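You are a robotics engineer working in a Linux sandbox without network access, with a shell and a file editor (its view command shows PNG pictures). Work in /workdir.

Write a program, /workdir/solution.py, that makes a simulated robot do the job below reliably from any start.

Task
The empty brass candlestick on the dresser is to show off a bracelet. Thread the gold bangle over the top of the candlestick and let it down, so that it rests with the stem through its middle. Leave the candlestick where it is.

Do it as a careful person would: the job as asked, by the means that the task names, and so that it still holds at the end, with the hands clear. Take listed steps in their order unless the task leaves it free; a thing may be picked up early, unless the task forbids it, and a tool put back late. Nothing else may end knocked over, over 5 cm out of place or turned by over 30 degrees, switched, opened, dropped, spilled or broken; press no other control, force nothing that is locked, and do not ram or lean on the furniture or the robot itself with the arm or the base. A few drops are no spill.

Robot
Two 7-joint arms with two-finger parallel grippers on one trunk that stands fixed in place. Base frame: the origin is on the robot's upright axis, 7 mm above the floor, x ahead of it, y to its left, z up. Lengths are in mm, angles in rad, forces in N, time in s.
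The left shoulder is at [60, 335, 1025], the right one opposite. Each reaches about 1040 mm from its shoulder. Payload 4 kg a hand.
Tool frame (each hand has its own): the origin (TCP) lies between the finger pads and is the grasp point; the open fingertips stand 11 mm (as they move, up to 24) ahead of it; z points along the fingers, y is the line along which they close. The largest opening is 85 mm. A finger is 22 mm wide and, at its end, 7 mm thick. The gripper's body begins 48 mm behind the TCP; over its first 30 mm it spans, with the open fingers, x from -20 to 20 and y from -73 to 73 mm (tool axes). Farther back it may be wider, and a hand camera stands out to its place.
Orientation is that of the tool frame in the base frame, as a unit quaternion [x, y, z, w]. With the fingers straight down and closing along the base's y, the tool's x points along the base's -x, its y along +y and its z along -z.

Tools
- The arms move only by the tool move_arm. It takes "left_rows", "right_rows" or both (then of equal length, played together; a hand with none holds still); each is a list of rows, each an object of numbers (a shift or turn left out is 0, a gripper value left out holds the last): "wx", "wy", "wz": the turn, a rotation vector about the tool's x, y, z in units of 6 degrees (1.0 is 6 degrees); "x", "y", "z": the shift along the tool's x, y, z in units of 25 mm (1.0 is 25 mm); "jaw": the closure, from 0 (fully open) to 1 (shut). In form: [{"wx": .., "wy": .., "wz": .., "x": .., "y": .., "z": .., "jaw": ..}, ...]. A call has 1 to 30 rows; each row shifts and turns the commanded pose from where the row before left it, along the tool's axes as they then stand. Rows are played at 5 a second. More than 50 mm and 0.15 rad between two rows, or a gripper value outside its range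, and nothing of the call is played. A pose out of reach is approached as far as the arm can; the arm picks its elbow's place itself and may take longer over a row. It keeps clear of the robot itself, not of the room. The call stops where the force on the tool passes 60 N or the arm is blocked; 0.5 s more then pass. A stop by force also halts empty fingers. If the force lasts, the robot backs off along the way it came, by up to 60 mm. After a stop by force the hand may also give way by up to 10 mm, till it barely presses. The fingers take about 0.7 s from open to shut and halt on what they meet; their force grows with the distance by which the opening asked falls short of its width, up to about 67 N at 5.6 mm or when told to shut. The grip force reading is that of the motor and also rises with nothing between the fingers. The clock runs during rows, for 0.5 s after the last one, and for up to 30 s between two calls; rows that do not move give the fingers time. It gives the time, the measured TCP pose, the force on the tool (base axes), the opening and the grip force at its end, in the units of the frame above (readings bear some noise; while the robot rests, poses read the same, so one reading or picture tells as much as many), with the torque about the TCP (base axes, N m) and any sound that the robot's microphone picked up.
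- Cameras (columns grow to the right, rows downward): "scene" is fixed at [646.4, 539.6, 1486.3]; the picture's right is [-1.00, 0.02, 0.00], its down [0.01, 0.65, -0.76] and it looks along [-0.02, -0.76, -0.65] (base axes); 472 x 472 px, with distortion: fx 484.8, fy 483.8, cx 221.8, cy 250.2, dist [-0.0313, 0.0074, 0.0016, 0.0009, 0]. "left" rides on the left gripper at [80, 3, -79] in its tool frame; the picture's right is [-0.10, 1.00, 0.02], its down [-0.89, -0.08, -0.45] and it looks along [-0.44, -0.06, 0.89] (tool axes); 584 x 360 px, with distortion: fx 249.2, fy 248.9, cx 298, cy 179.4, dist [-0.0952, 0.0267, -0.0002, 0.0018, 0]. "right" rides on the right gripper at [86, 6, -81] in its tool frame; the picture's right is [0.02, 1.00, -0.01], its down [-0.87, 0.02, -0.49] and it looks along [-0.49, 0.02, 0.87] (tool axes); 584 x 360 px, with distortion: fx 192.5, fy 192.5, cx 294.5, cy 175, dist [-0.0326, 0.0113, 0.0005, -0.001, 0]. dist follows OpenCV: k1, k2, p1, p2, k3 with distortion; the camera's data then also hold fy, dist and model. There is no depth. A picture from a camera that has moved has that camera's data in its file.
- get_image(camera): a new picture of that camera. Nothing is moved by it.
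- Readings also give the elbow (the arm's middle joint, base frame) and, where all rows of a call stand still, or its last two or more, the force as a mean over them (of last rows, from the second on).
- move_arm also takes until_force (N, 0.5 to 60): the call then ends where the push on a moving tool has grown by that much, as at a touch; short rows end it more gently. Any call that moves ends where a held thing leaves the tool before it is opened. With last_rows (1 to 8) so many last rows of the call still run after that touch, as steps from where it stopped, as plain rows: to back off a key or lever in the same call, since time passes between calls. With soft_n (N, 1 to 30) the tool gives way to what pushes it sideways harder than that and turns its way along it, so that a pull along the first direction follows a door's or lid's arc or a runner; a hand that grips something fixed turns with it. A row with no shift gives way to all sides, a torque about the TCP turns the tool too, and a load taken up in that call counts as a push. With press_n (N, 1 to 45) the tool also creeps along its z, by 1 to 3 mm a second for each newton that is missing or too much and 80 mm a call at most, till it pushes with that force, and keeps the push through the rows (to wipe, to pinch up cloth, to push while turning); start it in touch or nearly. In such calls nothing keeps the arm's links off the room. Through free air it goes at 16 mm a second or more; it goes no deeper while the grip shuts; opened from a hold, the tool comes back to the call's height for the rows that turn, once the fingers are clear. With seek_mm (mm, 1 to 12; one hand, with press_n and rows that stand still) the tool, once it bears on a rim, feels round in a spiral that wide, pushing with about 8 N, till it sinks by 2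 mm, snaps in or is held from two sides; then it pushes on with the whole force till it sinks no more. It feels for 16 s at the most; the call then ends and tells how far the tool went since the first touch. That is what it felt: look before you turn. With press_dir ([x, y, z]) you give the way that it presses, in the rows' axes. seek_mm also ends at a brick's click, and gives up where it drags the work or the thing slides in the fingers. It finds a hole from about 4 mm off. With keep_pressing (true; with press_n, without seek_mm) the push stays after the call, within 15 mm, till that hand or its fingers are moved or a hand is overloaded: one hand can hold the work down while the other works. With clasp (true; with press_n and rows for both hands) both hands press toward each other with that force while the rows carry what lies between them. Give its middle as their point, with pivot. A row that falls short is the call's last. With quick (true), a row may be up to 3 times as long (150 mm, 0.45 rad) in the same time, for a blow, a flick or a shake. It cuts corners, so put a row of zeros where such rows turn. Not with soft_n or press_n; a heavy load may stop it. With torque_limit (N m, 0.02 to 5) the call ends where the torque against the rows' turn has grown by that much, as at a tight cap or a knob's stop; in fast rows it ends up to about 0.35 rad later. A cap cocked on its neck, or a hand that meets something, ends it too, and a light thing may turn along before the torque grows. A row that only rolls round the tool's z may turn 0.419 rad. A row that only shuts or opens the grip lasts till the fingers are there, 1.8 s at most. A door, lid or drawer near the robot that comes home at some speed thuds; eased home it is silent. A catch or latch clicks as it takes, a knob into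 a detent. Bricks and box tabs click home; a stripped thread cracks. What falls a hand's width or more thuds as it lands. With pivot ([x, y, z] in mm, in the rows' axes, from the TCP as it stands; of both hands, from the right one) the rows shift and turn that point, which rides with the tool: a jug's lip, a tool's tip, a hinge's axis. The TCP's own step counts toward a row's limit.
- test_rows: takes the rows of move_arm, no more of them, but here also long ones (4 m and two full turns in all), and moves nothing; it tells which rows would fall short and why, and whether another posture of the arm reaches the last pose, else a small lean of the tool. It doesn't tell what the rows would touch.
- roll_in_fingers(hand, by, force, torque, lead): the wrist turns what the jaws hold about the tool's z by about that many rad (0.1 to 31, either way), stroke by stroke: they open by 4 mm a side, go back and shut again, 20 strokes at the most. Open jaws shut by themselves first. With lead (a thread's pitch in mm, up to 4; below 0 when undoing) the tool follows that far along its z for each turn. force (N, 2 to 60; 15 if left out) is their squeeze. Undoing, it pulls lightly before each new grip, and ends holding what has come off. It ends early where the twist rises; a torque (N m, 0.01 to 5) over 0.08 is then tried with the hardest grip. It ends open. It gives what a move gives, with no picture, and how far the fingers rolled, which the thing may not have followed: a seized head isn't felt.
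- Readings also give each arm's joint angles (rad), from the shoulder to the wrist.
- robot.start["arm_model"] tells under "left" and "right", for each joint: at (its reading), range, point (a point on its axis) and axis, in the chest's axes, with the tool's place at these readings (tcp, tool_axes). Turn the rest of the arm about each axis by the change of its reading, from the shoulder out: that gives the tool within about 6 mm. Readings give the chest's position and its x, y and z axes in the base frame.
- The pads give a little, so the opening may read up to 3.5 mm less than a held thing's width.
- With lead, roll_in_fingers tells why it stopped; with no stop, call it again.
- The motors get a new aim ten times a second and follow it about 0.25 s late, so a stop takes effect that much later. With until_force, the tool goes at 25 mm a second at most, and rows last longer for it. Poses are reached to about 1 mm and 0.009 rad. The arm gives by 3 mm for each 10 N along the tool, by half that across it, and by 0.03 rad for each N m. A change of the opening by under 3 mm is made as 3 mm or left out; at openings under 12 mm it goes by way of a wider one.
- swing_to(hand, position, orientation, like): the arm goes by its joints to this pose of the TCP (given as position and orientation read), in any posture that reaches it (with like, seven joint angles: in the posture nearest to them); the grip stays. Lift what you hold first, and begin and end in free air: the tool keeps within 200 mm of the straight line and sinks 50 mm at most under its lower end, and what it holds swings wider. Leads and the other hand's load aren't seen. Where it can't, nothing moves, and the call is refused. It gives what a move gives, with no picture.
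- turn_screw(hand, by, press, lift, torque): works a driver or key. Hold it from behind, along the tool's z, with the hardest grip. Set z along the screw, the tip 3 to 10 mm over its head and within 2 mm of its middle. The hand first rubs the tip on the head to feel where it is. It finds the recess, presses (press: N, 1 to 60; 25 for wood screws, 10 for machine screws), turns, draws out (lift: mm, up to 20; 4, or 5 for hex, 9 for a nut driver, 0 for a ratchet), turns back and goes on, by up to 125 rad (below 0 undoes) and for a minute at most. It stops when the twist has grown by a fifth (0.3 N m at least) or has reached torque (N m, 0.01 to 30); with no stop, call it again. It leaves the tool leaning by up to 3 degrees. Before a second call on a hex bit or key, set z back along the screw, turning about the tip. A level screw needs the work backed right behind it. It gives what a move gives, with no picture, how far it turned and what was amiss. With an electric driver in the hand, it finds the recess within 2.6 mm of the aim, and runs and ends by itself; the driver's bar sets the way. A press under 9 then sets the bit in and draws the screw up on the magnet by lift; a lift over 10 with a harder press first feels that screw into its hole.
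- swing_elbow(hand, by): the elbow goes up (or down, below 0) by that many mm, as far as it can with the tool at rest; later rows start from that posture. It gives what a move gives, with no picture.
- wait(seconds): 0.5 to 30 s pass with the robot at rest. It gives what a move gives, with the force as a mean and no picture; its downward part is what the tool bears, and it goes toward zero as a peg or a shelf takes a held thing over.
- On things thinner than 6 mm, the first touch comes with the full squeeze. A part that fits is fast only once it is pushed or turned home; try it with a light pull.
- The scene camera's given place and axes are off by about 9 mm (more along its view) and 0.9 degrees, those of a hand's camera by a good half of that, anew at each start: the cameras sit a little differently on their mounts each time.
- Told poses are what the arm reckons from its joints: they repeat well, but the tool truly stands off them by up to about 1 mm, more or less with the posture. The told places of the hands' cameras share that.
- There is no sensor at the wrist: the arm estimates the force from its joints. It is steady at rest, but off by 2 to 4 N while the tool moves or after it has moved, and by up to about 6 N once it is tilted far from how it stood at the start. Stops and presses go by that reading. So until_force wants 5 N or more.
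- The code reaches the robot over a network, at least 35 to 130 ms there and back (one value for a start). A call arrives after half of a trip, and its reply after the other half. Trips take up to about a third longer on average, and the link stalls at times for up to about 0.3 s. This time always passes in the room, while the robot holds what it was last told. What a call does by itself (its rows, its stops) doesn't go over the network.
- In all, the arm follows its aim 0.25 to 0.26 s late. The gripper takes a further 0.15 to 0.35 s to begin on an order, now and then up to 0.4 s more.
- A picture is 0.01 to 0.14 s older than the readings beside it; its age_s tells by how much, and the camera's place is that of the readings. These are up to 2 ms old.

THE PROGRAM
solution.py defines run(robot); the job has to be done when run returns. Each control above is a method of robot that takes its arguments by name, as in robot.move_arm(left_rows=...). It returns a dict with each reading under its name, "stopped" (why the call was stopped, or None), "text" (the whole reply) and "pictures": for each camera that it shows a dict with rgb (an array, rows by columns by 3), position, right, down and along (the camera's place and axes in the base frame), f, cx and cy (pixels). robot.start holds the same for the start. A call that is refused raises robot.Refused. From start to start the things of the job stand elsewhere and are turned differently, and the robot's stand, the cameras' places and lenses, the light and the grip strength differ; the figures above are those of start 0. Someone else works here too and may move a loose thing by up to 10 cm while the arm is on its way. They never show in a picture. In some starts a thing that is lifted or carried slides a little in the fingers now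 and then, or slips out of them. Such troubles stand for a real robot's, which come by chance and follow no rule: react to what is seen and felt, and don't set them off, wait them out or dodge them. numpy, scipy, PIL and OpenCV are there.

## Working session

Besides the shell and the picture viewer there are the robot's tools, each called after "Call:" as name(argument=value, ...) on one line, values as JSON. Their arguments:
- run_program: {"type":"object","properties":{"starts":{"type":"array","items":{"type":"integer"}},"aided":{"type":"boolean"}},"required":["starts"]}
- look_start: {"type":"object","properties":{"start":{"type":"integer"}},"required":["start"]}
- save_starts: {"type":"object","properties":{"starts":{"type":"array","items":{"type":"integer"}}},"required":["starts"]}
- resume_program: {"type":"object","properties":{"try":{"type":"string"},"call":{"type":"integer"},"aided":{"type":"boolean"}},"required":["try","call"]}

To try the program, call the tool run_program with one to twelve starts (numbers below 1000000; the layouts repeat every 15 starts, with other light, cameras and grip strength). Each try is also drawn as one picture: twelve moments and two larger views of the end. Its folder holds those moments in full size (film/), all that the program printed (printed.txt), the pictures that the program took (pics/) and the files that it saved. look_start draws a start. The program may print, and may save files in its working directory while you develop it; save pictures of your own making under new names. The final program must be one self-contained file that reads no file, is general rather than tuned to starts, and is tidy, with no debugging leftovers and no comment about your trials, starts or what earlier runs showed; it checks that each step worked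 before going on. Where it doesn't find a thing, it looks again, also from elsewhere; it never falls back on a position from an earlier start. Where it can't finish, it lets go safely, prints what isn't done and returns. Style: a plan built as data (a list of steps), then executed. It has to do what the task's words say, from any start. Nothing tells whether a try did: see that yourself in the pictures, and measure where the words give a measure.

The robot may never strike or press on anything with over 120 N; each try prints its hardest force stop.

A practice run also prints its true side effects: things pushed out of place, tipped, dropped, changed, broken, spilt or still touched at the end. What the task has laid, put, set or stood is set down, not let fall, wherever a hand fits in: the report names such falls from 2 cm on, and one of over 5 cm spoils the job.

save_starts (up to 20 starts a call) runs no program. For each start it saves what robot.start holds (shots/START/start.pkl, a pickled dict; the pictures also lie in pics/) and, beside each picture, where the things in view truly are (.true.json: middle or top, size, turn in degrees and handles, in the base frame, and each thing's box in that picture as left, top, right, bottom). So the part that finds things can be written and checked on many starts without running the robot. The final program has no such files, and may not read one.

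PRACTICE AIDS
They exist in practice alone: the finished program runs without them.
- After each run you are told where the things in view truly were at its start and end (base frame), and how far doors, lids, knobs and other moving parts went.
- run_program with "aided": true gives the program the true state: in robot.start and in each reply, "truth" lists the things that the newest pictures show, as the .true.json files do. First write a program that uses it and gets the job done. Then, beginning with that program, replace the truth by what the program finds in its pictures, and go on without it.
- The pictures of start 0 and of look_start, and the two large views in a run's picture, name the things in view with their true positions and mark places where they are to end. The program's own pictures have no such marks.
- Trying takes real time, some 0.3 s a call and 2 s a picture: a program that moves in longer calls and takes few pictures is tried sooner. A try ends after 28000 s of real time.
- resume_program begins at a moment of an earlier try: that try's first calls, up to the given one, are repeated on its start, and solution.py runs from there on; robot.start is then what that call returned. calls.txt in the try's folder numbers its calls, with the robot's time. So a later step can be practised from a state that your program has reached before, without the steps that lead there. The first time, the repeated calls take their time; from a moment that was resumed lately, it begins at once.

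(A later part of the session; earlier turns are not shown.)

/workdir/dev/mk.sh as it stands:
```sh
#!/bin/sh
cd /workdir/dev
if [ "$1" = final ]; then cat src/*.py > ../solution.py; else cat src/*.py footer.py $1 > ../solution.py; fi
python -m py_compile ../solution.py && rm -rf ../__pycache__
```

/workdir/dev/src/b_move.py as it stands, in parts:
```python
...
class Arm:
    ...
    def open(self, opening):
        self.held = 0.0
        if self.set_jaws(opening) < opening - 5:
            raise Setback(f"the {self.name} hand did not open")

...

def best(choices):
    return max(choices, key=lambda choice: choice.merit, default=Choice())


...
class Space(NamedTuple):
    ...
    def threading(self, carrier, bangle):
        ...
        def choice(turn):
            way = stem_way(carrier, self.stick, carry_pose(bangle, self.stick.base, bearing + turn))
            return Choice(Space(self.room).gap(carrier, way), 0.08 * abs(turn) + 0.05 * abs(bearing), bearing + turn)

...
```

```bash
cd /workdir/dev && python - <<'EOF'
s=open('src/b_move.py').read()
s=s.replace("0.08 * abs(turn) + 0.05 * abs(bearing)","strain(turn) + strain(bearing) / 2").replace("0.08 * abs(turn)","strain(turn)")
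s=s.replace('''def best(choices):''','''def strain(degrees):
    return 0.05 * abs(degrees) + 0.002 * degrees ** 2


def best(choices):''')
open('src/b_move.py','w').write(s)
EOF
./mk.sh
```

```text
(no output)
```

Call:
run_program(starts=[40,31,30], aided=true)

```text
start 40: the program ran to its end; ended at 121 s after 60 calls; force stops 0; side effects: none; picture: runs/011_start40/film.png
truly, at the start (base frame, mm): bangle bracelet middle [746.0, -5.0, 860.0], turned -6.0 degrees; candlestick middle [948.0, -144.0, 958.0], turned -99.0 degrees
truly, at the end (base frame, mm): bangle bracelet middle [946.0, -145.0, 870.0], turned -19.0 degrees; candlestick middle [949.0, -144.0, 958.0], turned -100.0 degrees
Done: the bangle rests round the candlestick's stem.

start 31: the program ran to its end; ended at 193 s after 96 calls; force stops 0; side effects: none; picture: runs/011_start31/film.png
truly, at the start (base frame, mm): bangle bracelet middle [708.0, 51.0, 828.0], turned 1.0 degrees; candlestick middle [965.0, 37.0, 922.0], turned 140.0 degrees
truly, at the end (base frame, mm): bangle bracelet middle [964.0, 37.0, 838.0], turned 14.0 degrees; candlestick middle [965.0, 37.0, 922.0], turned 140.0 degrees
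Setback: could not reach for the bangle: the bangle is no longer where it was seen.
Done: the bangle rests round the candlestick's stem.

start 30: the program ran to its end; ended at 120 s after 61 calls; force stops 0; side effects: none; picture: runs/011_start30/film.png
truly, at the start (base frame, mm): bangle bracelet middle [757.0, 7.0, 736.0], turned -6.0 degrees; candlestick middle [850.0, 5.0, 820.0], turned -95.0 degrees
truly, at the end (base frame, mm): bangle bracelet middle [848.0, 4.0, 744.0], turned -11.0 degrees; candlestick middle [850.0, 5.0, 820.0], turned -95.0 degrees
truly, parts that move: top left far dresser drawer slides from 0 (shut) to 317 (open) mm: 0 at the start, 0 to 0 on the way, 0 at the end
Done: the bangle rests round the candlestick's stem.
```

```bash
cd /workdir && cat runs/011_start31/out.txt | cut -c1-230
```

```text
look from the front [0.0]
    swin l 5.5 [500.0, 570.4, 1300.2] F [0.5, 0.7, 0.1] w 85.2 [-1.1  0.1 -0.2  1.3 -0.7  1.3  1. ] [  66.  353. 1445.]  
    swin r 10.6 [499.4, -570.2, 1299.9] F [-0.9, -0.1, -0.3] w 85.2 [-1.   0.1 -0.1  1.3 -0.7  1.3  1. ] [  67. -352. 1445.]  
    move l 11.4 [500.0, 570.2, 1300.1] F [0.8, 1.0, 0.1] w 85.2 [-1.1  0.1 -0.2  1.3 -0.7  1.3  1. ] [  66.  353. 1445.]  
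    move r 11.4 [500.6, -570.5, 1299.7] F [-1.1, 0.9, -0.3] w 85.2 [-1.   0.1 -0.1  1.3 -0.7  1.3  1.1] [  67. -352. 1445.]  
    move l 14.1 [488.8, 349.9, 1299.6] F [0.2, 2.7, -0.4] w 85.2 [-1.  -0.3 -0.4  1.6 -0.7  1.1  0.8] [ -10.  235. 1429.]  
    move r 14.1 [489.9, -348.8, 1300.5] F [-0.2, -0.2, 1.5] w 85.2 [-1.  -0.3 -0.4  1.6 -0.7  1.1  0.8] [ -10. -235. 1429.]  
    move l 17.0 [500.2, 129.7, 1299.7] F [0.0, 1.8, 0.2] w 85.2 [-1.3 -0.6 -1.   1.4 -0.7  1.1  0.1] [ -20.   99. 1368.]  
    move r 17.0 [498.8, -131.0, 1301.6] F [-0.2, 1.8, 0.1] w 85.2 [-1.3 -0.6 -1.   1.4 -0.6  1.1  0.1] [ -22. -106. 1371.]  
look from above [0.0]
    move l 21.6 [629.4, 140.7, 1274.9] F [1.5, 0.6, 1.7] w 85.2 [-1.8 -0.6 -1.4  1.3 -0.8  1.1  0.2] [  98.   96. 1372.]  
    move r 21.6 [630.2, -139.4, 1275.2] F [-2.3, -0.2, 0.8] w 85.2 [-1.8 -0.6 -1.4  1.3 -0.7  1.   0.2] [  97. -100. 1375.]  
    move l 23.5 [750.5, 140.2, 1275.0] F [0.0, 2.1, -0.8] w 85.2 [-2.3 -0.6 -1.8  0.9 -1.   1.1  0.4] [ 228.  132. 1356.]  
    move r 23.5 [749.7, -139.7, 1274.5] F [-0.6, 2.2, 0.2] w 85.2 [-2.3 -0.6 -1.8  0.9 -1.   1.1  0.4] [ 227. -135. 1358.]  
    move l 26.2 [771.2, 399.8, 1274.5] F [-0.2, 2.1, -0.7] w 85.2 [-2.9 -0.6 -1.9  0.9 -1.2  1.3  0.7] [ 296.  251. 1364.]  
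    move r 26.2 [770.2, -400.1, 1274.7] F [-1.2, 1.3, 2.3] w 85.2 [-2.9 -0.6 -1.9  0.9 -1.2  1.3  0.7] [ 293. -250. 1366.]  
map the dresser []
  => Bangle(centre=array([710.,  54., 835.]), radius=np.float64(30.132862382433096)) Candlestick(base=array([967.9,  38. , 832.3]), height=np.float64(188.07373986295542)) None scores [2.06, 0.0, 0.73] cpu 4.1
withdraw the left hand ['left']
    move l 33.8 [499.2, 399.4, 1300.2] F [1.5, 1.8, 0.3] w 85.2 [-1.7 -0.3 -0.8  1.5 -1.   1.4  1.1] [  74.  201. 1425.]  
withdraw the right hand ['right']
    move r 37.9 [501.0, -401.0, 1299.9] F [-1.8, 1.2, 0.2] w 85.2 [-1.7 -0.3 -0.8  1.5 -1.   1.4  1.1] [  73. -207. 1427.]  
unwind the left arm ['']
    swin l 44.0 [500.6, 400.3, 1299.7] F [1.1, -0.2, 0.6] w 85.2 [ 0.3 -0.2  0.6  1.6 -0.3  1.   0.5] [ -32.  365. 1434.]  
unwind the right arm ['']
    swin r 50.1 [500.0, -399.6, 1300.1] F [-0.4, 0.3, 1.1] w 85.2 [ 0.3 -0.2  0.6  1.6 -0.3  1.   0.5] [ -33. -368. 1433.]  
reach for the bangle ['left', -59.0, 25.0, 1.0]
    move l 52.0 [500.4, 400.4, 1299.9] F [1.1, 0.2, 0.6] w 26.4 [ 0.3 -0.2  0.6  1.6 -0.3  1.   0.5] [ -32.  366. 1434.]  
    move l 56.0 [721.3, 88.2, 977.5] F [0.9, 1.6, -0.2] w 26.4 [ 0.4  0.8  0.5  1.  -0.7  1.2  1.1] [ 346.  212. 1310.]  
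    move l 57.9 [735.7, 67.5, 894.8] F [-1.1, 1.5, 0.5] w 26.4 [ 0.4  0.9  0.4  1.  -0.8  1.   1.2] [ 371.  198. 1276.]  
    move l 63.1 [735.0, 66.9, 851.2] F [0.2, 3.5, 1.2] w 26.4 [ 0.4  1.   0.4  1.1 -0.8  1.   1.2] [ 380.  193. 1261.] stopped in row 22 (left hand): the force on the tool changed by as much as  
    move l 64.0 [735.5, 65.8, 853.9] F [1.2, 1.6, -0.1] w 26.4 [ 0.4  1.   0.4  1.1 -0.8  1.   1.2] [ 381.  192. 1260.]  
  => Bangle(centre=array([711.1,  49.1, 827.1]), radius=np.float64(29.526432705296873)) Candlestick(base=array([967.9,  38. , 832.3]), height=np.float64(188.07373986295542)) None scores [2.06, 0.33, 0.73] cpu 0.4
withdraw the left hand ['left']
    move l 66.3 [724.0, 88.9, 979.8] F [-0.7, 2.9, 0.1] w 26.4 [ 0.4  0.8  0.5  1.  -0.7  1.2  1.1] [ 346.  213. 1310.]  
    move l 70.5 [499.4, 400.7, 1299.7] F [0.2, 1.3, -0.2] w 26.4 [ 0.3 -0.2  0.6  1.6 -0.3  1.   0.5] [ -32.  370. 1433.]  
    move l 72.2 [500.7, 399.9, 1299.1] F [-0.1, 0.8, 0.0] w 85.2 [ 0.3 -0.2  0.6  1.6 -0.3  1.   0.5] [ -31.  370. 1434.]  
withdraw the right hand ['right']
look from the front [35.0]
    swin l 77.1 [499.8, 605.2, 1299.6] F [0.1, -0.3, 1.1] w 85.2 [-1.3  0.1 -0.4  1.3 -0.7  1.3  1. ] [  71.  384. 1442.]  
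    swin r 80.8 [499.9, -535.8, 1299.9] F [0.2, 1.0, 1.6] w 85.2 [-0.7 -0.   0.2  1.4 -0.7  1.2  1. ] [  51. -330. 1446.]  
    move l 81.8 [499.6, 604.9, 1300.4] F [0.0, 0.9, 1.0] w 85.2 [-1.3  0.1 -0.4  1.3 -0.7  1.3  1.1] [  71.  383. 1442.]  
    move r 81.8 [500.6, -534.3, 1299.3] F [-0.6, 1.2, 0.6] w 85.2 [-0.7 -0.   0.1  1.4 -0.7  1.2  1. ] [  52. -331. 1446.]  
    move l 84.1 [489.8, 384.8, 1299.4] F [1.4, 3.2, 1.1] w 85.2 [-1.2 -0.2 -0.5  1.6 -0.8  1.2  0.9] [  15.  234. 1432.]  
    move r 84.1 [490.9, -314.4, 1299.9] F [-1.5, 1.9, 1.0] w 85.2 [-0.6 -0.3 -0.3  1.6 -0.5  1.   0.6] [ -36. -265. 1429.]  
    move l 87.1 [499.4, 165.8, 1300.8] F [-0.8, 2.3, -2.0] w 85.2 [-1.3 -0.6 -0.9  1.5 -0.8  1.2  0.3] [  -8.   88. 1362.]  
    move r 87.1 [500.6, -95.7, 1299.7] F [-1.0, -0.1, 3.4] w 85.2 [-1.2 -0.5 -1.2  1.4 -0.3  1.1 -0.2] [ -27. -152. 1396.]  
look from above [35.0]
    move l 91.3 [629.6, 174.4, 1276.0] F [-2.0, 1.9, 1.3] w 85.2 [-1.8 -0.6 -1.3  1.3 -0.9  1.1  0.3] [ 109.   92. 1369.]  
    move r 91.3 [629.4, -103.6, 1275.9] F [-1.9, 2.0, 0.3] w 85.2 [-1.8 -0.5 -1.7  1.2 -0.5  1.  -0.1] [  90. -127. 1392.]  
    move l 93.4 [750.3, 175.6, 1274.7] F [-0.4, 2.5, -0.1] w 85.2 [-2.4 -0.6 -1.7  1.  -1.1  1.2  0.5] [ 234.  138. 1356.]  
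    move r 93.4 [749.5, -104.7, 1274.7] F [-1.0, 1.1, 0.9] w 85.2 [-2.3 -0.6 -2.   0.9 -0.8  1.1  0.2] [ 220. -144. 1367.]  
    move l 95.8 [770.1, 434.7, 1274.5] F [1.4, 0.3, -0.3] w 85.2 [-3.  -0.6 -1.9  0.9 -1.3  1.3  0.8] [ 311.  270. 1358.]  
    move r 95.8 [770.5, -364.2, 1273.9] F [-0.6, 1.8, 0.2] w 85.2 [-2.8 -0.5 -2.2  0.9 -0.9  1.1  0.6] [ 263. -252. 1385.]  
map the dresser []
  => Bangle(centre=array([746., 123., 835.]), radius=np.float64(30.130687659303774)) Candlestick(base=array([967.7,  37.6, 832.3]), height=np.float64(187.80021324554022)) None scores [1.75, 0.33, 0.73] cpu 4.0
withdraw the left hand ['left']
    move l 103.4 [501.2, 399.1, 1299.5] F [0.8, 1.5, -0.3] w 85.2 [-1.8 -0.3 -0.8  1.5 -1.   1.4  1.1] [  89.  192. 1421.]  
withdraw the right hand ['right']
    move r 106.8 [501.0, -400.8, 1300.9] F [-0.4, -0.6, 1.2] w 85.2 [-2.5  0.3 -2.3  1.5 -0.2  1.   0.5] [ -32. -382. 1432.]  
unwind the left arm ['']
    swin l 113.1 [500.3, 399.7, 1300.8] F [-0.4, 2.0, 0.1] w 85.2 [ 0.3 -0.2  0.6  1.6 -0.3  1.   0.5] [ -31.  366. 1434.]  
unwind the right arm ['']
    swin r 121.7 [500.3, -399.8, 1300.0] F [-1.0, 1.1, 0.4] w 85.2 [ 0.3 -0.2  0.6  1.6 -0.3  1.   0.5] [ -32. -368. 1434.]  
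reach for the bangle ['left', -51.2, 25.0, 1.0]
    move l 123.4 [500.2, 399.8, 1300.8] F [-0.2, 1.7, 0.2] w 25.6 [ 0.3 -0.2  0.6  1.6 -0.3  1.   0.5] [ -31.  366. 1434.]  
    move l 127.4 [755.7, 159.4, 978.3] F [-3.0, 1.5, 1.4] w 25.6 [ 0.3  0.8  0.5  0.9 -0.8  1.2  1.1] [ 363.  237. 1301.]  
    move l 129.3 [767.9, 142.2, 894.1] F [0.2, 1.2, -0.9] w 25.6 [ 0.3  0.9  0.5  1.  -0.8  1.1  1.1] [ 386.  225. 1269.]  
    move l 134.3 [768.7, 139.8, 851.5] F [-1.4, -0.3, 1.5] w 25.6 [ 0.3  1.   0.5  1.  -0.9  1.   1.2] [ 397.  221. 1252.] stopped in row 21 (left hand): the force on the tool changed by as much as  
    move l 135.2 [767.9, 140.7, 854.7] F [-1.0, -0.5, -1.5] w 25.6 [ 0.3  1.   0.5  1.  -0.8  1.   1.2] [ 396.  221. 1254.]  
  => Bangle(centre=array([744.2, 121.1, 827.4]), radius=np.float64(30.56137437681847)) Candlestick(base=array([967.7,  37.6, 832.3]), height=np.float64(187.80021324554022)) None scores [1.75, 0.55, 0.73] cpu 0.4
bring the carrier near ['right', 38.8]
    move r 136.3 [500.1, -399.9, 1300.1] F [-0.9, 0.8, 1.0] w 85.2 [ 0.3 -0.2  0.6  1.6 -0.3  1.   0.5] [ -32. -368. 1434.]  
    move r 141.9 [684.9, 73.9, 877.9] F [-2.2, 1.3, -0.3] w 85.2 [ 1.   1.   0.8  1.8 -2.6  0.9  2.2] [ 260.  -30. 1242.]  
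  => Bangle(centre=array([744.2, 121.1, 827.4]), radius=np.float64(30.56137437681847)) Candlestick(base=array([967.7,  37.6, 832.3]), height=np.float64(187.80021324554022)) [-3.   0.   7.3] scores [1.75, 0.55, 0.73] cpu 0.1
pinch the bangle ['left']
    move l 143.3 [766.1, 142.1, 851.5] F [1.1, -0.6, -0.8] w 25.6 [ 0.3  1.   0.5  1.1 -0.9  1.   1.2] [ 394.  221. 1257.]  
    move l 144.7 [766.1, 142.1, 851.7] F [0.5, -0.5, -0.8] w 5.6 [ 0.3  1.   0.5  1.1 -0.9  1.   1.2] [ 394.  221. 1257.]  
  => Bangle(centre=array([744.2, 121.1, 827.4]), radius=np.float64(30.56137437681847)) Candlestick(base=array([967.7,  37.6, 824.6]), height=np.float64(195.4709113933843)) [-3.   0.   7.3] scores [1.75, 0.55, 0.73] cpu 0.0
hand it over ['left', 'right']
    move r 146.8 [743.6, 115.8, 848.6] F [-3.2, 0.9, 1.7] w 85.2 [ 0.9  1.1  0.7  1.5 -2.6  0.7  2.1] [ 295.  -27. 1198.]  
    move l 147.9 [766.5, 142.5, 866.0] F [-2.7, 0.7, -0.6] w 5.6 [ 0.3  1.   0.5  1.  -0.8  1.   1.2] [ 392.  224. 1260.]  
    move r 149.3 [743.1, 115.9, 848.5] F [-4.1, 1.3, 2.2] w 65.7 [ 0.9  1.1  0.7  1.5 -2.6  0.7  2.1] [ 295.  -26. 1197.]  
    move l 150.6 [766.6, 142.2, 865.8] F [-2.1, 1.2, -1.0] w 26.0 [ 0.3  1.   0.5  1.  -0.8  1.   1.2] [ 392.  223. 1260.]  
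  => Bangle(centre=array([747.3, 118.5, 827.4]), radius=np.float64(30.895056339540545)) Candlestick(base=array([967.7,  37.6, 824.6]), height=np.float64(195.4709113933843)) [-3.   0.   7.3] scores [1.75, 0.47, 0.73] cpu 0.1
withdraw the helper ['left']
    move l 152.4 [754.9, 160.2, 979.0] F [-0.5, 0.6, -1.2] w 26.0 [ 0.3  0.8  0.5  0.9 -0.8  1.2  1.1] [ 363.  238. 1302.]  
    move l 156.3 [499.5, 398.2, 1301.3] F [-2.3, -0.9, -0.3] w 26.0 [ 0.4 -0.3  0.6  1.6 -0.2  1.   0.5] [ -34.  373. 1433.]  
    move l 158.1 [499.9, 398.5, 1300.9] F [-1.7, 0.7, -0.2] w 85.2 [ 0.4 -0.3  0.6  1.6 -0.2  1.   0.5] [ -34.  373. 1433.]  
bring it over the cup ['right', 44.4]
    move r 163.1 [946.2, 17.4, 1086.7] F [-2.5, 2.5, 0.6] w 65.7 [ 0.3  1.2  0.7  0.2 -1.4  0.9  0.8] [ 441. -224. 1169.]  
    move r 164.7 [962.3, 34.1, 1049.9] F [-0.9, 1.2, 1.3] w 65.7 [ 0.3  1.3  0.7  0.3 -1.4  0.8  0.9] [ 441. -205. 1152.]  
  => Bangle(centre=array([747.3, 118.5, 827.4]), radius=np.float64(30.895056339540545)) Candlestick(base=array([964.6,  36.7, 824.6]), height=np.float64(194.48251938318435)) [-3.5  0.5  6.3] scores [1.75, 0.7, 0.64] cpu 0.4
let it down the stem ['right']
    move r 168.0 [960.6, 33.6, 1011.0] F [-1.7, 2.4, 0.2] w 65.7 [ 0.3  1.3  0.6  0.2 -1.4  0.8  0.9] [ 450. -213. 1131.]  
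    move r 172.1 [961.2, 34.2, 950.3] F [-1.5, 1.0, 2.5] w 65.7 [ 0.3  1.4  0.6  0.3 -1.5  0.7  1.1] [ 454. -207. 1107.]  
    move r 176.3 [962.4, 33.9, 887.9] F [-1.3, 1.5, 1.4] w 65.7 [ 0.3  1.4  0.6  0.3 -1.6  0.7  1.2] [ 459. -206. 1079.]  
    move r 178.0 [961.7, 33.7, 863.1] F [-1.1, 0.8, 2.0] w 65.7 [ 0.3  1.5  0.5  0.3 -1.6  0.7  1.3] [ 460. -207. 1066.]  
    move r 180.2 [961.8, 34.0, 856.6] F [-0.1, 0.4, 2.2] w 65.7 [ 0.3  1.5  0.5  0.3 -1.6  0.7  1.2] [ 462. -209. 1059.] stopped in row 7 (right hand): the force on the tool changed by as much as  
  => Bangle(centre=array([747.3, 118.5, 827.4]), radius=np.float64(30.895056339540545)) Candlestick(base=array([964.6,  36.7, 824.6]), height=np.float64(194.48251938318435)) [-3.9  0.   5.7] scores [1.75, 0.39, 0.64] cpu 0.4
let go of it ['right']
    move r 181.6 [961.9, 34.3, 858.1] F [-0.2, 0.9, 2.1] w 82.8 [ 0.3  1.5  0.5  0.3 -1.6  0.7  1.2] [ 462. -209. 1060.]  
    move r 185.4 [943.6, 16.1, 1085.1] F [-1.9, 1.0, -0.1] w 82.8 [ 0.3  1.2  0.6  0.2 -1.3  0.9  0.8] [ 441. -228. 1172.]  
  => Bangle(centre=array([747.3, 118.5, 827.4]), radius=np.float64(30.895056339540545)) Candlestick(base=array([964.6,  36.7, 824.6]), height=np.float64(194.48251938318435)) [-3.9  0.   5.7] scores [1.75, 0.39, 0.64] cpu 0.0
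see that it lies round the stem ['right', 44.4]
  => Bangle(centre=array([747.3, 118.5, 827.4]), radius=np.float64(30.895056339540545)) Candlestick(base=array([964.6,  36.7, 824.6]), height=np.float64(194.48251938318435)) [-3.9  0.   5.7] scores [1.75, 0.39, 0.72] cpu 0.1
withdraw the left hand ['left']
withdraw the right hand ['right']
    move r 191.5 [499.7, -399.5, 1298.6] F [1.7, -0.1, 1.6] w 82.8 [ 0.6 -0.3  0.7  1.6 -0.1  1.   0.3] [ -38. -410. 1426.]  
    move r 192.9 [499.8, -399.1, 1298.7] F [2.0, 1.4, 1.5] w 85.2 [ 0.6 -0.3  0.7  1.6 -0.1  1.   0.3] [ -38. -410. 1426.]  
```

View /workdir/runs/011_start31/film.png

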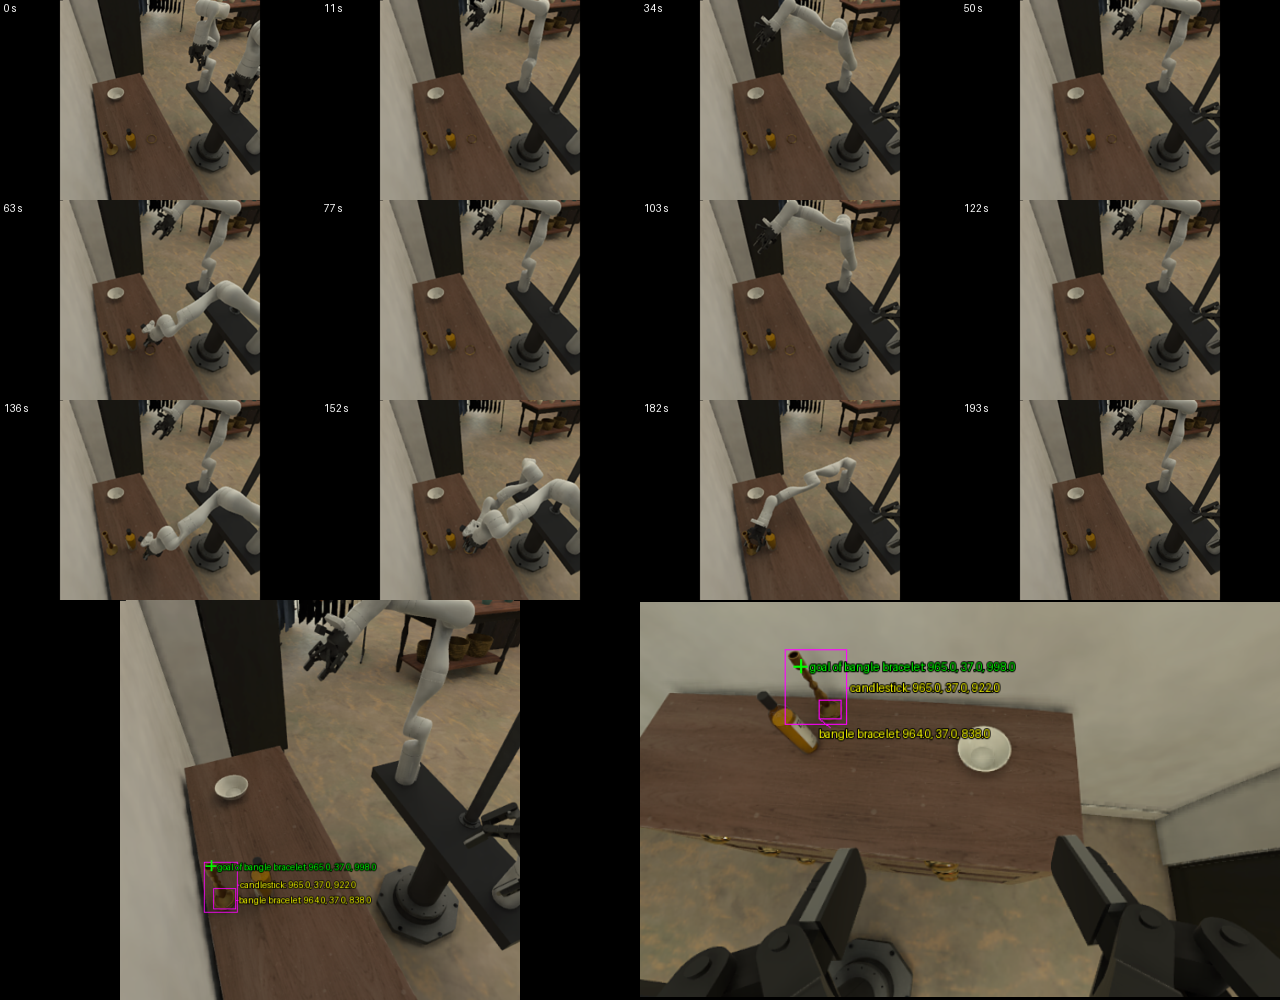

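```bash
cd /workdir/dev && wc -l src/*.py && cat src/a_see.py
```

```text
  374 src/a_see.py
  359 src/b_move.py
  349 src/c_job.py
 1082 total
"""Threads the gold bangle over the brass candlestick and lets it down onto the candlestick's foot.

Both hand cameras survey the dresser. One hand (the helper) pinches the bangle's wall and raises it a little, so that
the other (the carrier) can take it across its diameter, level and deep in the pads. The carrier brings it over the
cup and down the stem. Lengths are in mm, headings and tilts in degrees.
"""
from typing import Callable, NamedTuple

import cv2
import numpy as np
from scipy import ndimage
from scipy.optimize import minimize
from scipy.spatial import cKDTree
from scipy.spatial.transform import Rotation

UP = np.array([0.0, 0.0, 1.0])


class Setback(Exception):
    """A step did not have its effect; the job needs a new look and a new plan."""


# ---------------------------------------------------------------------------------------------------------------------
# Pictures
# ---------------------------------------------------------------------------------------------------------------------

def polish(score, start, steps):
    """Climbs from `start` to the nearest maximum of `score`; gives its place and its value."""
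    start, steps = np.asarray(start, float), np.asarray(steps, float)
    simplex = np.vstack([np.zeros(len(start)), np.eye(len(start))])
    best = minimize(lambda u: -score(start + u * steps), simplex[0], method="Nelder-Mead",
                    options=dict(initial_simplex=simplex, xatol=0.03, fatol=1e-3, maxfev=300))
    return start + best.x * steps, -best.fun


def circle(count):
    angles = np.linspace(0, 2 * np.pi, count, endpoint=False)
    return np.column_stack([np.cos(angles), np.sin(angles), np.zeros(count)])


def disc(radius):
    size = 2 * int(round(radius)) + 1
    return cv2.getStructuringElement(cv2.MORPH_ELLIPSE, (size, size))


def level_distance(a, b):
    return np.linalg.norm(np.asarray(a)[..., :2] - np.asarray(b)[..., :2], axis=-1)


class Grid:
    """Level cells over the space in front of the robot; rows run along x and columns along y."""

    def __init__(self, cell):
        self.cell = cell
        self.xy = np.moveaxis(np.mgrid[440:1160:cell, -780:780:cell], 0, -1).astype(float)
        self.shape = self.xy.shape[:2]

    def at(self, z):
        return np.dstack([self.xy, np.full(self.shape, z)])


FINE, COARSE = Grid(3), Grid(5)


class View:
    """An undistorted picture with its camera's pose. Colour is kept as log ratios, which shade hardly changes."""

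    def __init__(self, picture, shift=0.0):
        self.f = picture["f"]
        lens = np.array([[self.f, 0, picture["cx"]], [0, picture.get("fy", self.f), picture["cy"]], [0, 0, 1]])
        rgb = np.ascontiguousarray(picture["rgb"])
        maps = cv2.initUndistortRectifyMap(lens, np.asarray(picture.get("dist", np.zeros(5)), float), None, lens,
                                           rgb.shape[1::-1], cv2.CV_32FC1)
        rgb = cv2.remap(rgb, *maps, cv2.INTER_CUBIC, borderMode=cv2.BORDER_REPLICATE).astype(np.float32)
        soft = cv2.GaussianBlur(rgb, (0, 0), 0.7) + 12
        self.light = np.log(soft.mean(2) - 4)
        self.red = np.log(soft[..., 0] / soft[..., 1])
        self.gold = np.log(soft[..., 1] / soft[..., 2])
        self.place = np.asarray(picture["position"], float) + shift
        self.matrix = lens @ np.array([picture["right"], picture["down"], picture["along"]])

    def pixels(self, points):
        h = (points - self.place) @ self.matrix.T
        return np.where(h[..., 2:] > 1, h[..., :2] / np.maximum(h[..., 2:], 1), -99.0)

    def sample(self, image, points):
        """The image's values at 3-D points; NaN outside the picture."""
        uv = self.pixels(points)
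        return ndimage.map_coordinates(image, [uv[..., 1], uv[..., 0]], order=1, cval=np.nan)

    def flatten(self, image, grid, z, border=cv2.BORDER_CONSTANT):
        """The image as it falls on the grid's cells at height z."""
        steps = np.column_stack([[0, grid.cell, 0], [grid.cell, 0, 0], np.r_[grid.xy[0, 0], z] - self.place])
        return cv2.warpPerspective(image, self.matrix @ steps, grid.shape[::-1],
                                   flags=cv2.INTER_LINEAR | cv2.WARP_INVERSE_MAP, borderMode=border)

    def distance(self, point):
        return np.linalg.norm(point - self.place, axis=-1)


def camera_shift(view, tcp, axes, opening):
    """How far a hand camera truly sits from its told place (tool axes), judged by the edges of the open pads."""
    face, inner, outer, rear, tip = opening / 2, opening / 2 + 1.55, opening / 2 + 7.17, -26.4, 10
    edges = [((11, inner, rear + 2), (11, inner, tip - 3), (0, 1.2, 0)),        # from, to, toward the lighter side
             ((11, outer, rear + 2), (11, outer, tip - 11), (0, -1.2, 0)),
             ((11, inner + 1, rear), (11, outer - 1, rear), (0, 0, 1.3)),
             ((-8, face, tip), (8, face, tip), (0, 0, 2.2)),
             ((-9.8, face, rear + 6), (-9.8, face, tip - 3), (0, -1.2, 0))]
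    along = np.array([np.linspace(a, b, 8) for a, b, _ in edges])
    across = np.array([c for _, _, c in edges])[:, None]
    pairs = np.array([along + across, along - across]).reshape(2, -1, 3)
    pairs = np.concatenate([pairs, pairs * [1, -1, 1]], axis=1)

    def contrast(shift):
        light = view.sample(view.light, tcp + (pairs - shift[..., None, None, :]) @ axes.T)
        return np.nan_to_num(np.tanh((light[..., 0, :] - light[..., 1, :]) / 0.8)).mean(-1)

    shifts = np.mgrid[-15:15.1:1.5, -15:15.1:1.5, -22.5:22.6:1.5].reshape(3, -1).T
    shift, score = polish(contrast, shifts[np.argmax(contrast(shifts))], [0.7] * 3)
    return shift if score > 0.4 else None


# ---------------------------------------------------------------------------------------------------------------------
# The bangle
# ---------------------------------------------------------------------------------------------------------------------

TUBE = 0.18                         # the bangle's thickness per unit of its mid-line radius
RING_POINTS = circle(48)
RING_SEEN = 0.3                     # least ring_score of a bangle in a close view


class Bangle(NamedTuple):
    centre: np.ndarray
    radius: float                   # of its mid-line

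    @property
    def thickness(self):
        return TUBE * self.radius

    @property
    def width(self):
        return 2 * self.radius + self.thickness


def ring_map(view, z, radii):
    """For each radius and each fine cell: how well a thin gold ring round that cell, at height z, fits the picture."""
    gold = view.flatten(view.gold, FINE, z, cv2.BORDER_REPLICATE)
    thin = np.tanh(cv2.morphologyEx(gold, cv2.MORPH_TOPHAT, disc(12 / FINE.cell)) / 0.2)
    reach = np.linalg.norm(np.mgrid[-20:21, -20:21], axis=0) * FINE.cell

    def band(radius):
        weights = np.exp(-0.5 * ((reach - radius) / 1.8) ** 2)
        return cv2.filter2D(thin, -1, (weights / weights.sum()).astype(np.float32))

    return np.array([band(r) - np.maximum(band(r - 12), band(r + 12)) for r in radii])


def ring_score(view, centre, radius, points=RING_POINTS):
    """From 0 to 1: how clearly a circle is more golden than what lies just inside and outside it."""
    width = np.hypot(0.2 * radius, 2.2 * view.distance(centre) / view.f)
    across = radius + width * np.array([-1.3, -0.9, -0.5, -0.17, 0.17, 0.5, 0.9, 1.3])
    gold = view.sample(view.gold, centre + across[:, None, None] * points)
    inside, crest, outside = [0.4, 0.4, 0.2] @ gold[:3], gold[3:5].mean(0), [0.2, 0.4, 0.4] @ gold[5:]
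    ridge = np.sqrt(np.maximum(crest - inside, 0) * np.maximum(crest - outside, 0))
    return np.nan_to_num(np.tanh(ridge / 0.4)).mean()


def find_bangle(views, heights):
    """The lying bangle, as several distant views agree on it, at one of these heights; or None."""
    middle, radii = np.mean(heights), np.arange(22, 46, 2.0)
    maps = [ring_map(view, middle, radii) for view in views]
    votes = [cv2.GaussianBlur(cv2.dilate(np.maximum(m.max(0) - 0.2, 0), disc(2)), (0, 0), 2.5) for m in maps]

    def seen_at(view, z):
        """The affine map from the cells at height z to those that cover them at the middle height."""
        scale = (view.place[2] - middle) / (view.place[2] - z)
        row, column = (1 - scale) * (view.place[:2] - FINE.xy[0, 0]) / FINE.cell
        return np.array([[scale, 0, column], [0, scale, row]])

    def best_at(z):
        layers = np.array([cv2.warpAffine(vote, seen_at(view, z), FINE.shape[::-1],
                                          flags=cv2.INTER_LINEAR | cv2.WARP_INVERSE_MAP)
                           for view, vote in zip(views, votes)])
        agreed = layers.sum(0) - layers.max(0)
        cell = np.unravel_index(agreed.argmax(), FINE.shape)
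        return agreed[cell], z, cell, np.argmax(layers[:, cell[0], cell[1]])

    support, z, cell, clearest = max(map(best_at, heights))
    if support < 0.04 * len(views):
        return None
    transform = seen_at(views[clearest], z)
    column, row = np.maximum(transform @ [cell[1], cell[0], 1], 5).astype(int)
    fits = maps[clearest][:, row - 5:row + 6, column - 5:column + 6].max((1, 2))
    find_bangle.support = support
    return Bangle(np.r_[FINE.xy[cell], z], radii[fits.argmax()] / transform[0, 0])


def refind_bangle(view, bangle, within):
    """The bangle in one close view, at the height where it is expected and at most `within` from there; or None."""
    fits = ring_map(view, bangle.centre[2], bangle.radius * np.array([0.86, 0.93, 1, 1.07, 1.14]))
    fits[:, level_distance(FINE.xy, bangle.centre) > within] = -1
    size, row, column = np.unravel_index(fits.argmax(), fits.shape)
    (x, y, radius), score = polish(lambda u: ring_score(view, np.r_[u[:2], bangle.centre[2]], u[2]),
                                   [*FINE.xy[row, column], bangle.radius * (0.86 + 0.07 * size)], [1.5, 1.5, 1])
    refind_bangle.score = score
    return Bangle(np.array([x, y, bangle.centre[2]]), radius) if score > RING_SEEN else None


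# ---------------------------------------------------------------------------------------------------------------------
# The candlestick
# ---------------------------------------------------------------------------------------------------------------------

# The turned shape, in units of the candlestick's height: (height, radius) along the stem, then the radii of its ends.
STEM = np.array([(0.25, 0.068), (0.31, 0.08), (0.40, 0.057), (0.48, 0.036), (0.54, 0.058), (0.60, 0.034),
                 (0.70, 0.052), (0.80, 0.037), (0.88, 0.066), (0.94, 0.068), (1.0, 0.069)])
FOOT, CUP, SOCKET = 0.19, 0.069, 0.05
CANDLESTICK_SEEN = 0.3              # least outline_score of a candlestick


class Candlestick(NamedTuple):
    base: np.ndarray                # the middle of its underside
    height: float

    def at(self, share):
        """The point of its axis at this share of its height."""
        return self.base + share * self.height * UP


def outline_score(view, bases, height, blur):
    """From -1 to 1: how much of a candlestick's outline shows as the edge of something brass, `blur` to each side."""
    bases = np.asarray(bases)[..., None, :]
    away = (bases - view.place) * [1, 1, 0]
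    away = away / (np.linalg.norm(away, axis=-1, keepdims=True) + 1e-6)
    side, stem = np.cross(away, UP), np.ones((len(STEM), 1))
    outward = np.concatenate([side * stem, -side * stem, (away + side) / 2 ** 0.5, away, (away - side) / 2 ** 0.5,
                              circle(16) + 0 * away], axis=-2)
    levels, radii = (np.vstack([STEM, STEM, [(1, CUP)] * 3, [(0.01, FOOT)] * 16]) * height).T[..., None]
    inside = view.sample(view.gold, bases + levels * UP + np.maximum(radii - blur, 0) * outward)
    outside = view.sample(view.gold, bases + levels * UP + (radii + blur) * outward)
    return np.nan_to_num(np.tanh((inside - outside) / 0.35)).mean(-1)


def socket_score(view, base, height):
    """From -1 to 1: how clearly the cup's rim is lighter than the empty socket inside it."""
    radii = SOCKET * height + np.array([1.5, -1.5])
    rim, hole = view.sample(view.light, base + height * UP + radii[:, None, None] * circle(16))
    return np.nan_to_num(np.tanh((rim - hole) / 0.4)).mean()


def best_candlestick(views, bases, heights, blur):
    """The candlestick that fits the views best, searched from these places and heights; or None."""
    if not len(bases):
        return None
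    top = bases[0, 2]

    def score(u):
        base = np.r_[u[:2], top]
        return np.mean([outline_score(view, base, u[2], blur) + 0.3 * socket_score(view, base, u[2])
                        for view in views])

    rough = np.array([sum(outline_score(view, bases, height, 2 * blur) for view in views) for height in heights])
    size, place = np.unravel_index(rough.argmax(), rough.shape)
    best, value = polish(score, [*bases[place, :2], heights[size]], [2, 2, 5])
    best_candlestick.score = value
    return Candlestick(np.r_[best[:2], top], best[2]) if value > CANDLESTICK_SEEN else None


def find_candlestick(views, top):
    """The candlestick standing anywhere at height `top`, as several distant views agree on it; or None."""
    def brass(view):
        gold = view.flatten(view.gold, COARSE, top, cv2.BORDER_REPLICATE)
        return cv2.morphologyEx(gold, cv2.MORPH_TOPHAT, np.ones((41, 41))) > 0.25

    bases = COARSE.at(top)[np.sum([brass(view) for view in views], axis=0) >= max(2, len(views) // 3)]
    return best_candlestick(views, bases, np.arange(150, 245, 15), 4)


def refind_candlestick(views, stick, within):
    """The candlestick in close views, at most `within` from where it is expected; or None."""
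    bases = FINE.at(stick.base[2])[level_distance(FINE.xy, stick.base) < within]
    found = best_candlestick(views, bases, [stick.height], 2.5)
    return found if found and abs(found.height - stick.height) < 25 else None


# ---------------------------------------------------------------------------------------------------------------------
# What else stands on the dresser
# ---------------------------------------------------------------------------------------------------------------------

def backdrop(view, points):
    """Mask of the pixels that look like most of those at the given points do."""
    channels = [cv2.GaussianBlur(channel, (0, 0), 0.8) for channel in (view.red, view.gold, view.light)]
    samples = np.array([view.sample(channel, points) for channel in channels]).T
    samples = samples[np.isfinite(samples[:, 0])]
    if len(samples) < 30:
        return np.zeros(view.gold.shape, np.float32)
    tolerance = np.array([0.075, 0.085, 0.6])
    usual = samples[np.argmax(cKDTree(samples / tolerance).query_ball_point(samples / tolerance, 0.5,
                                                                            return_length=True))]
    alike = np.linalg.norm((np.dstack(channels) - usual) / tolerance, axis=2) < 1.15
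    return cv2.morphologyEx(alike.astype(np.float32), cv2.MORPH_OPEN, disc(2))


class Room:
    """The dresser's top, the wall behind it, and the space that the things on the top may fill.

    A thing stands wherever the top was not seen bare, and rises from there through the space that no picture shows
    to be empty. Right above its footprint that takes two sights of bare wood, as pale things look like the wall.
    """
    LAYER, TALL, TALLEST, OVERHANG = 6, 260, 620, 45

    def __init__(self, views, top, known):
        """`known` lists (centre, radius) of things that are handled apart and left out here."""
        self.top = top
        middle = np.mgrid[640:960:16, -450:451:25, top:top + 0.5].reshape(3, -1).T
        woods = [backdrop(view, middle) for view in views]

        def sights(masks, z):
            return sum(view.flatten(mask, COARSE, z) > 0.5 for view, mask in zip(views, masks))

        bare = sights(woods, top) >= 2
        self.axes, self.low, self.high = self.rectangle(bare)
        either = [np.maximum(wood, self.wall(view)) for view, wood in zip(views, woods)]
        others = np.all([self.inset(COARSE.xy) > -self.OVERHANG]
                        + [level_distance(COARSE.xy, centre) > radius for centre, radius in known], axis=0)
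        layer = (~bare & others & (self.inset(COARSE.xy) > 22)).astype(np.uint8)
        layer = cv2.morphologyEx(layer, cv2.MORPH_OPEN, np.ones((3, 3)))
        footprint = cv2.dilate(layer, disc(1)) > 0
        near = (cv2.dilate(layer, disc(self.OVERHANG / COARSE.cell)) > 0) & others
        points = [np.empty((0, 3))]
        for height in range(self.LAYER, self.TALLEST, self.LAYER):
            hidden = sights(either, top + height) == 0
            if height < self.TALL:
                hidden |= footprint & (sights(woods, top + height) < 2)
            layer = cv2.dilate(layer, np.ones((3, 3))) & near & hidden
            if height > 12:
                points.append(COARSE.at(top + height)[layer > 0])
        self.tree = cKDTree(np.vstack(points))

    @staticmethod
    def rectangle(bare):
        """The top's axes (rearward, lengthwise) and its lower and upper bounds along them."""
        labels, _ = ndimage.label(cv2.morphologyEx(bare.astype(np.uint8), cv2.MORPH_OPEN, disc(2)))
        sizes = np.bincount(labels.ravel(), minlength=2)[1:]
        if sizes.max() * COARSE.cell ** 2 < 300 ** 2:
            raise Setback("the dresser's top was not seen")
        cells = COARSE.xy[labels == 1 + sizes.argmax()]
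        turn = np.radians((cv2.minAreaRect(cells.astype(np.float32))[2] + 45) % 90 - 45)
        axes = np.array([[np.cos(turn), np.sin(turn)], [-np.sin(turn), np.cos(turn)]])
        along = cells @ axes.T
        strips = ((along - along.min(0)) // 10).astype(int)[:, ::-1]
        ends = [ndimage.extrema(along[:, i], strips[:, i], np.unique(strips[:, i]))[:2] for i in (0, 1)]
        low, high = np.array([np.median(end, axis=1) for end in ends]).T
        return axes, low, high

    def inset(self, points):
        """How far each point lies inside the top's edges."""
        along = points[..., :2] @ self.axes.T
        return np.minimum(along - self.low, self.high - along).min(-1)

    def wall(self, view):
        """Mask of the pixels that show the bare wall."""
        def on_wall(lengthwise, height):
            return np.r_[[self.high[0], lengthwise] @ self.axes, self.top + height]

        mask = backdrop(view, np.array([on_wall(y, z) for y in range(-500, 501, 40) for z in range(80, 400, 40)]))
        edge = np.cross(*[view.matrix @ (on_wall(y, 0) - view.place) for y in (-500, 500)])
        rows, columns = np.indices(mask.shape)
        return mask * (edge[0] * columns + edge[1] * rows + edge[2] > 0)

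    def distance(self, points):
        """How far each point is from the wall and from the things; 150 mm at most."""
        things = self.tree.query(points, distance_upper_bound=150)[0] - COARSE.cell / 2
        return np.minimum(np.minimum(things, 150), self.high[0] + 15 - points[:, :2] @ self.axes[0])
```

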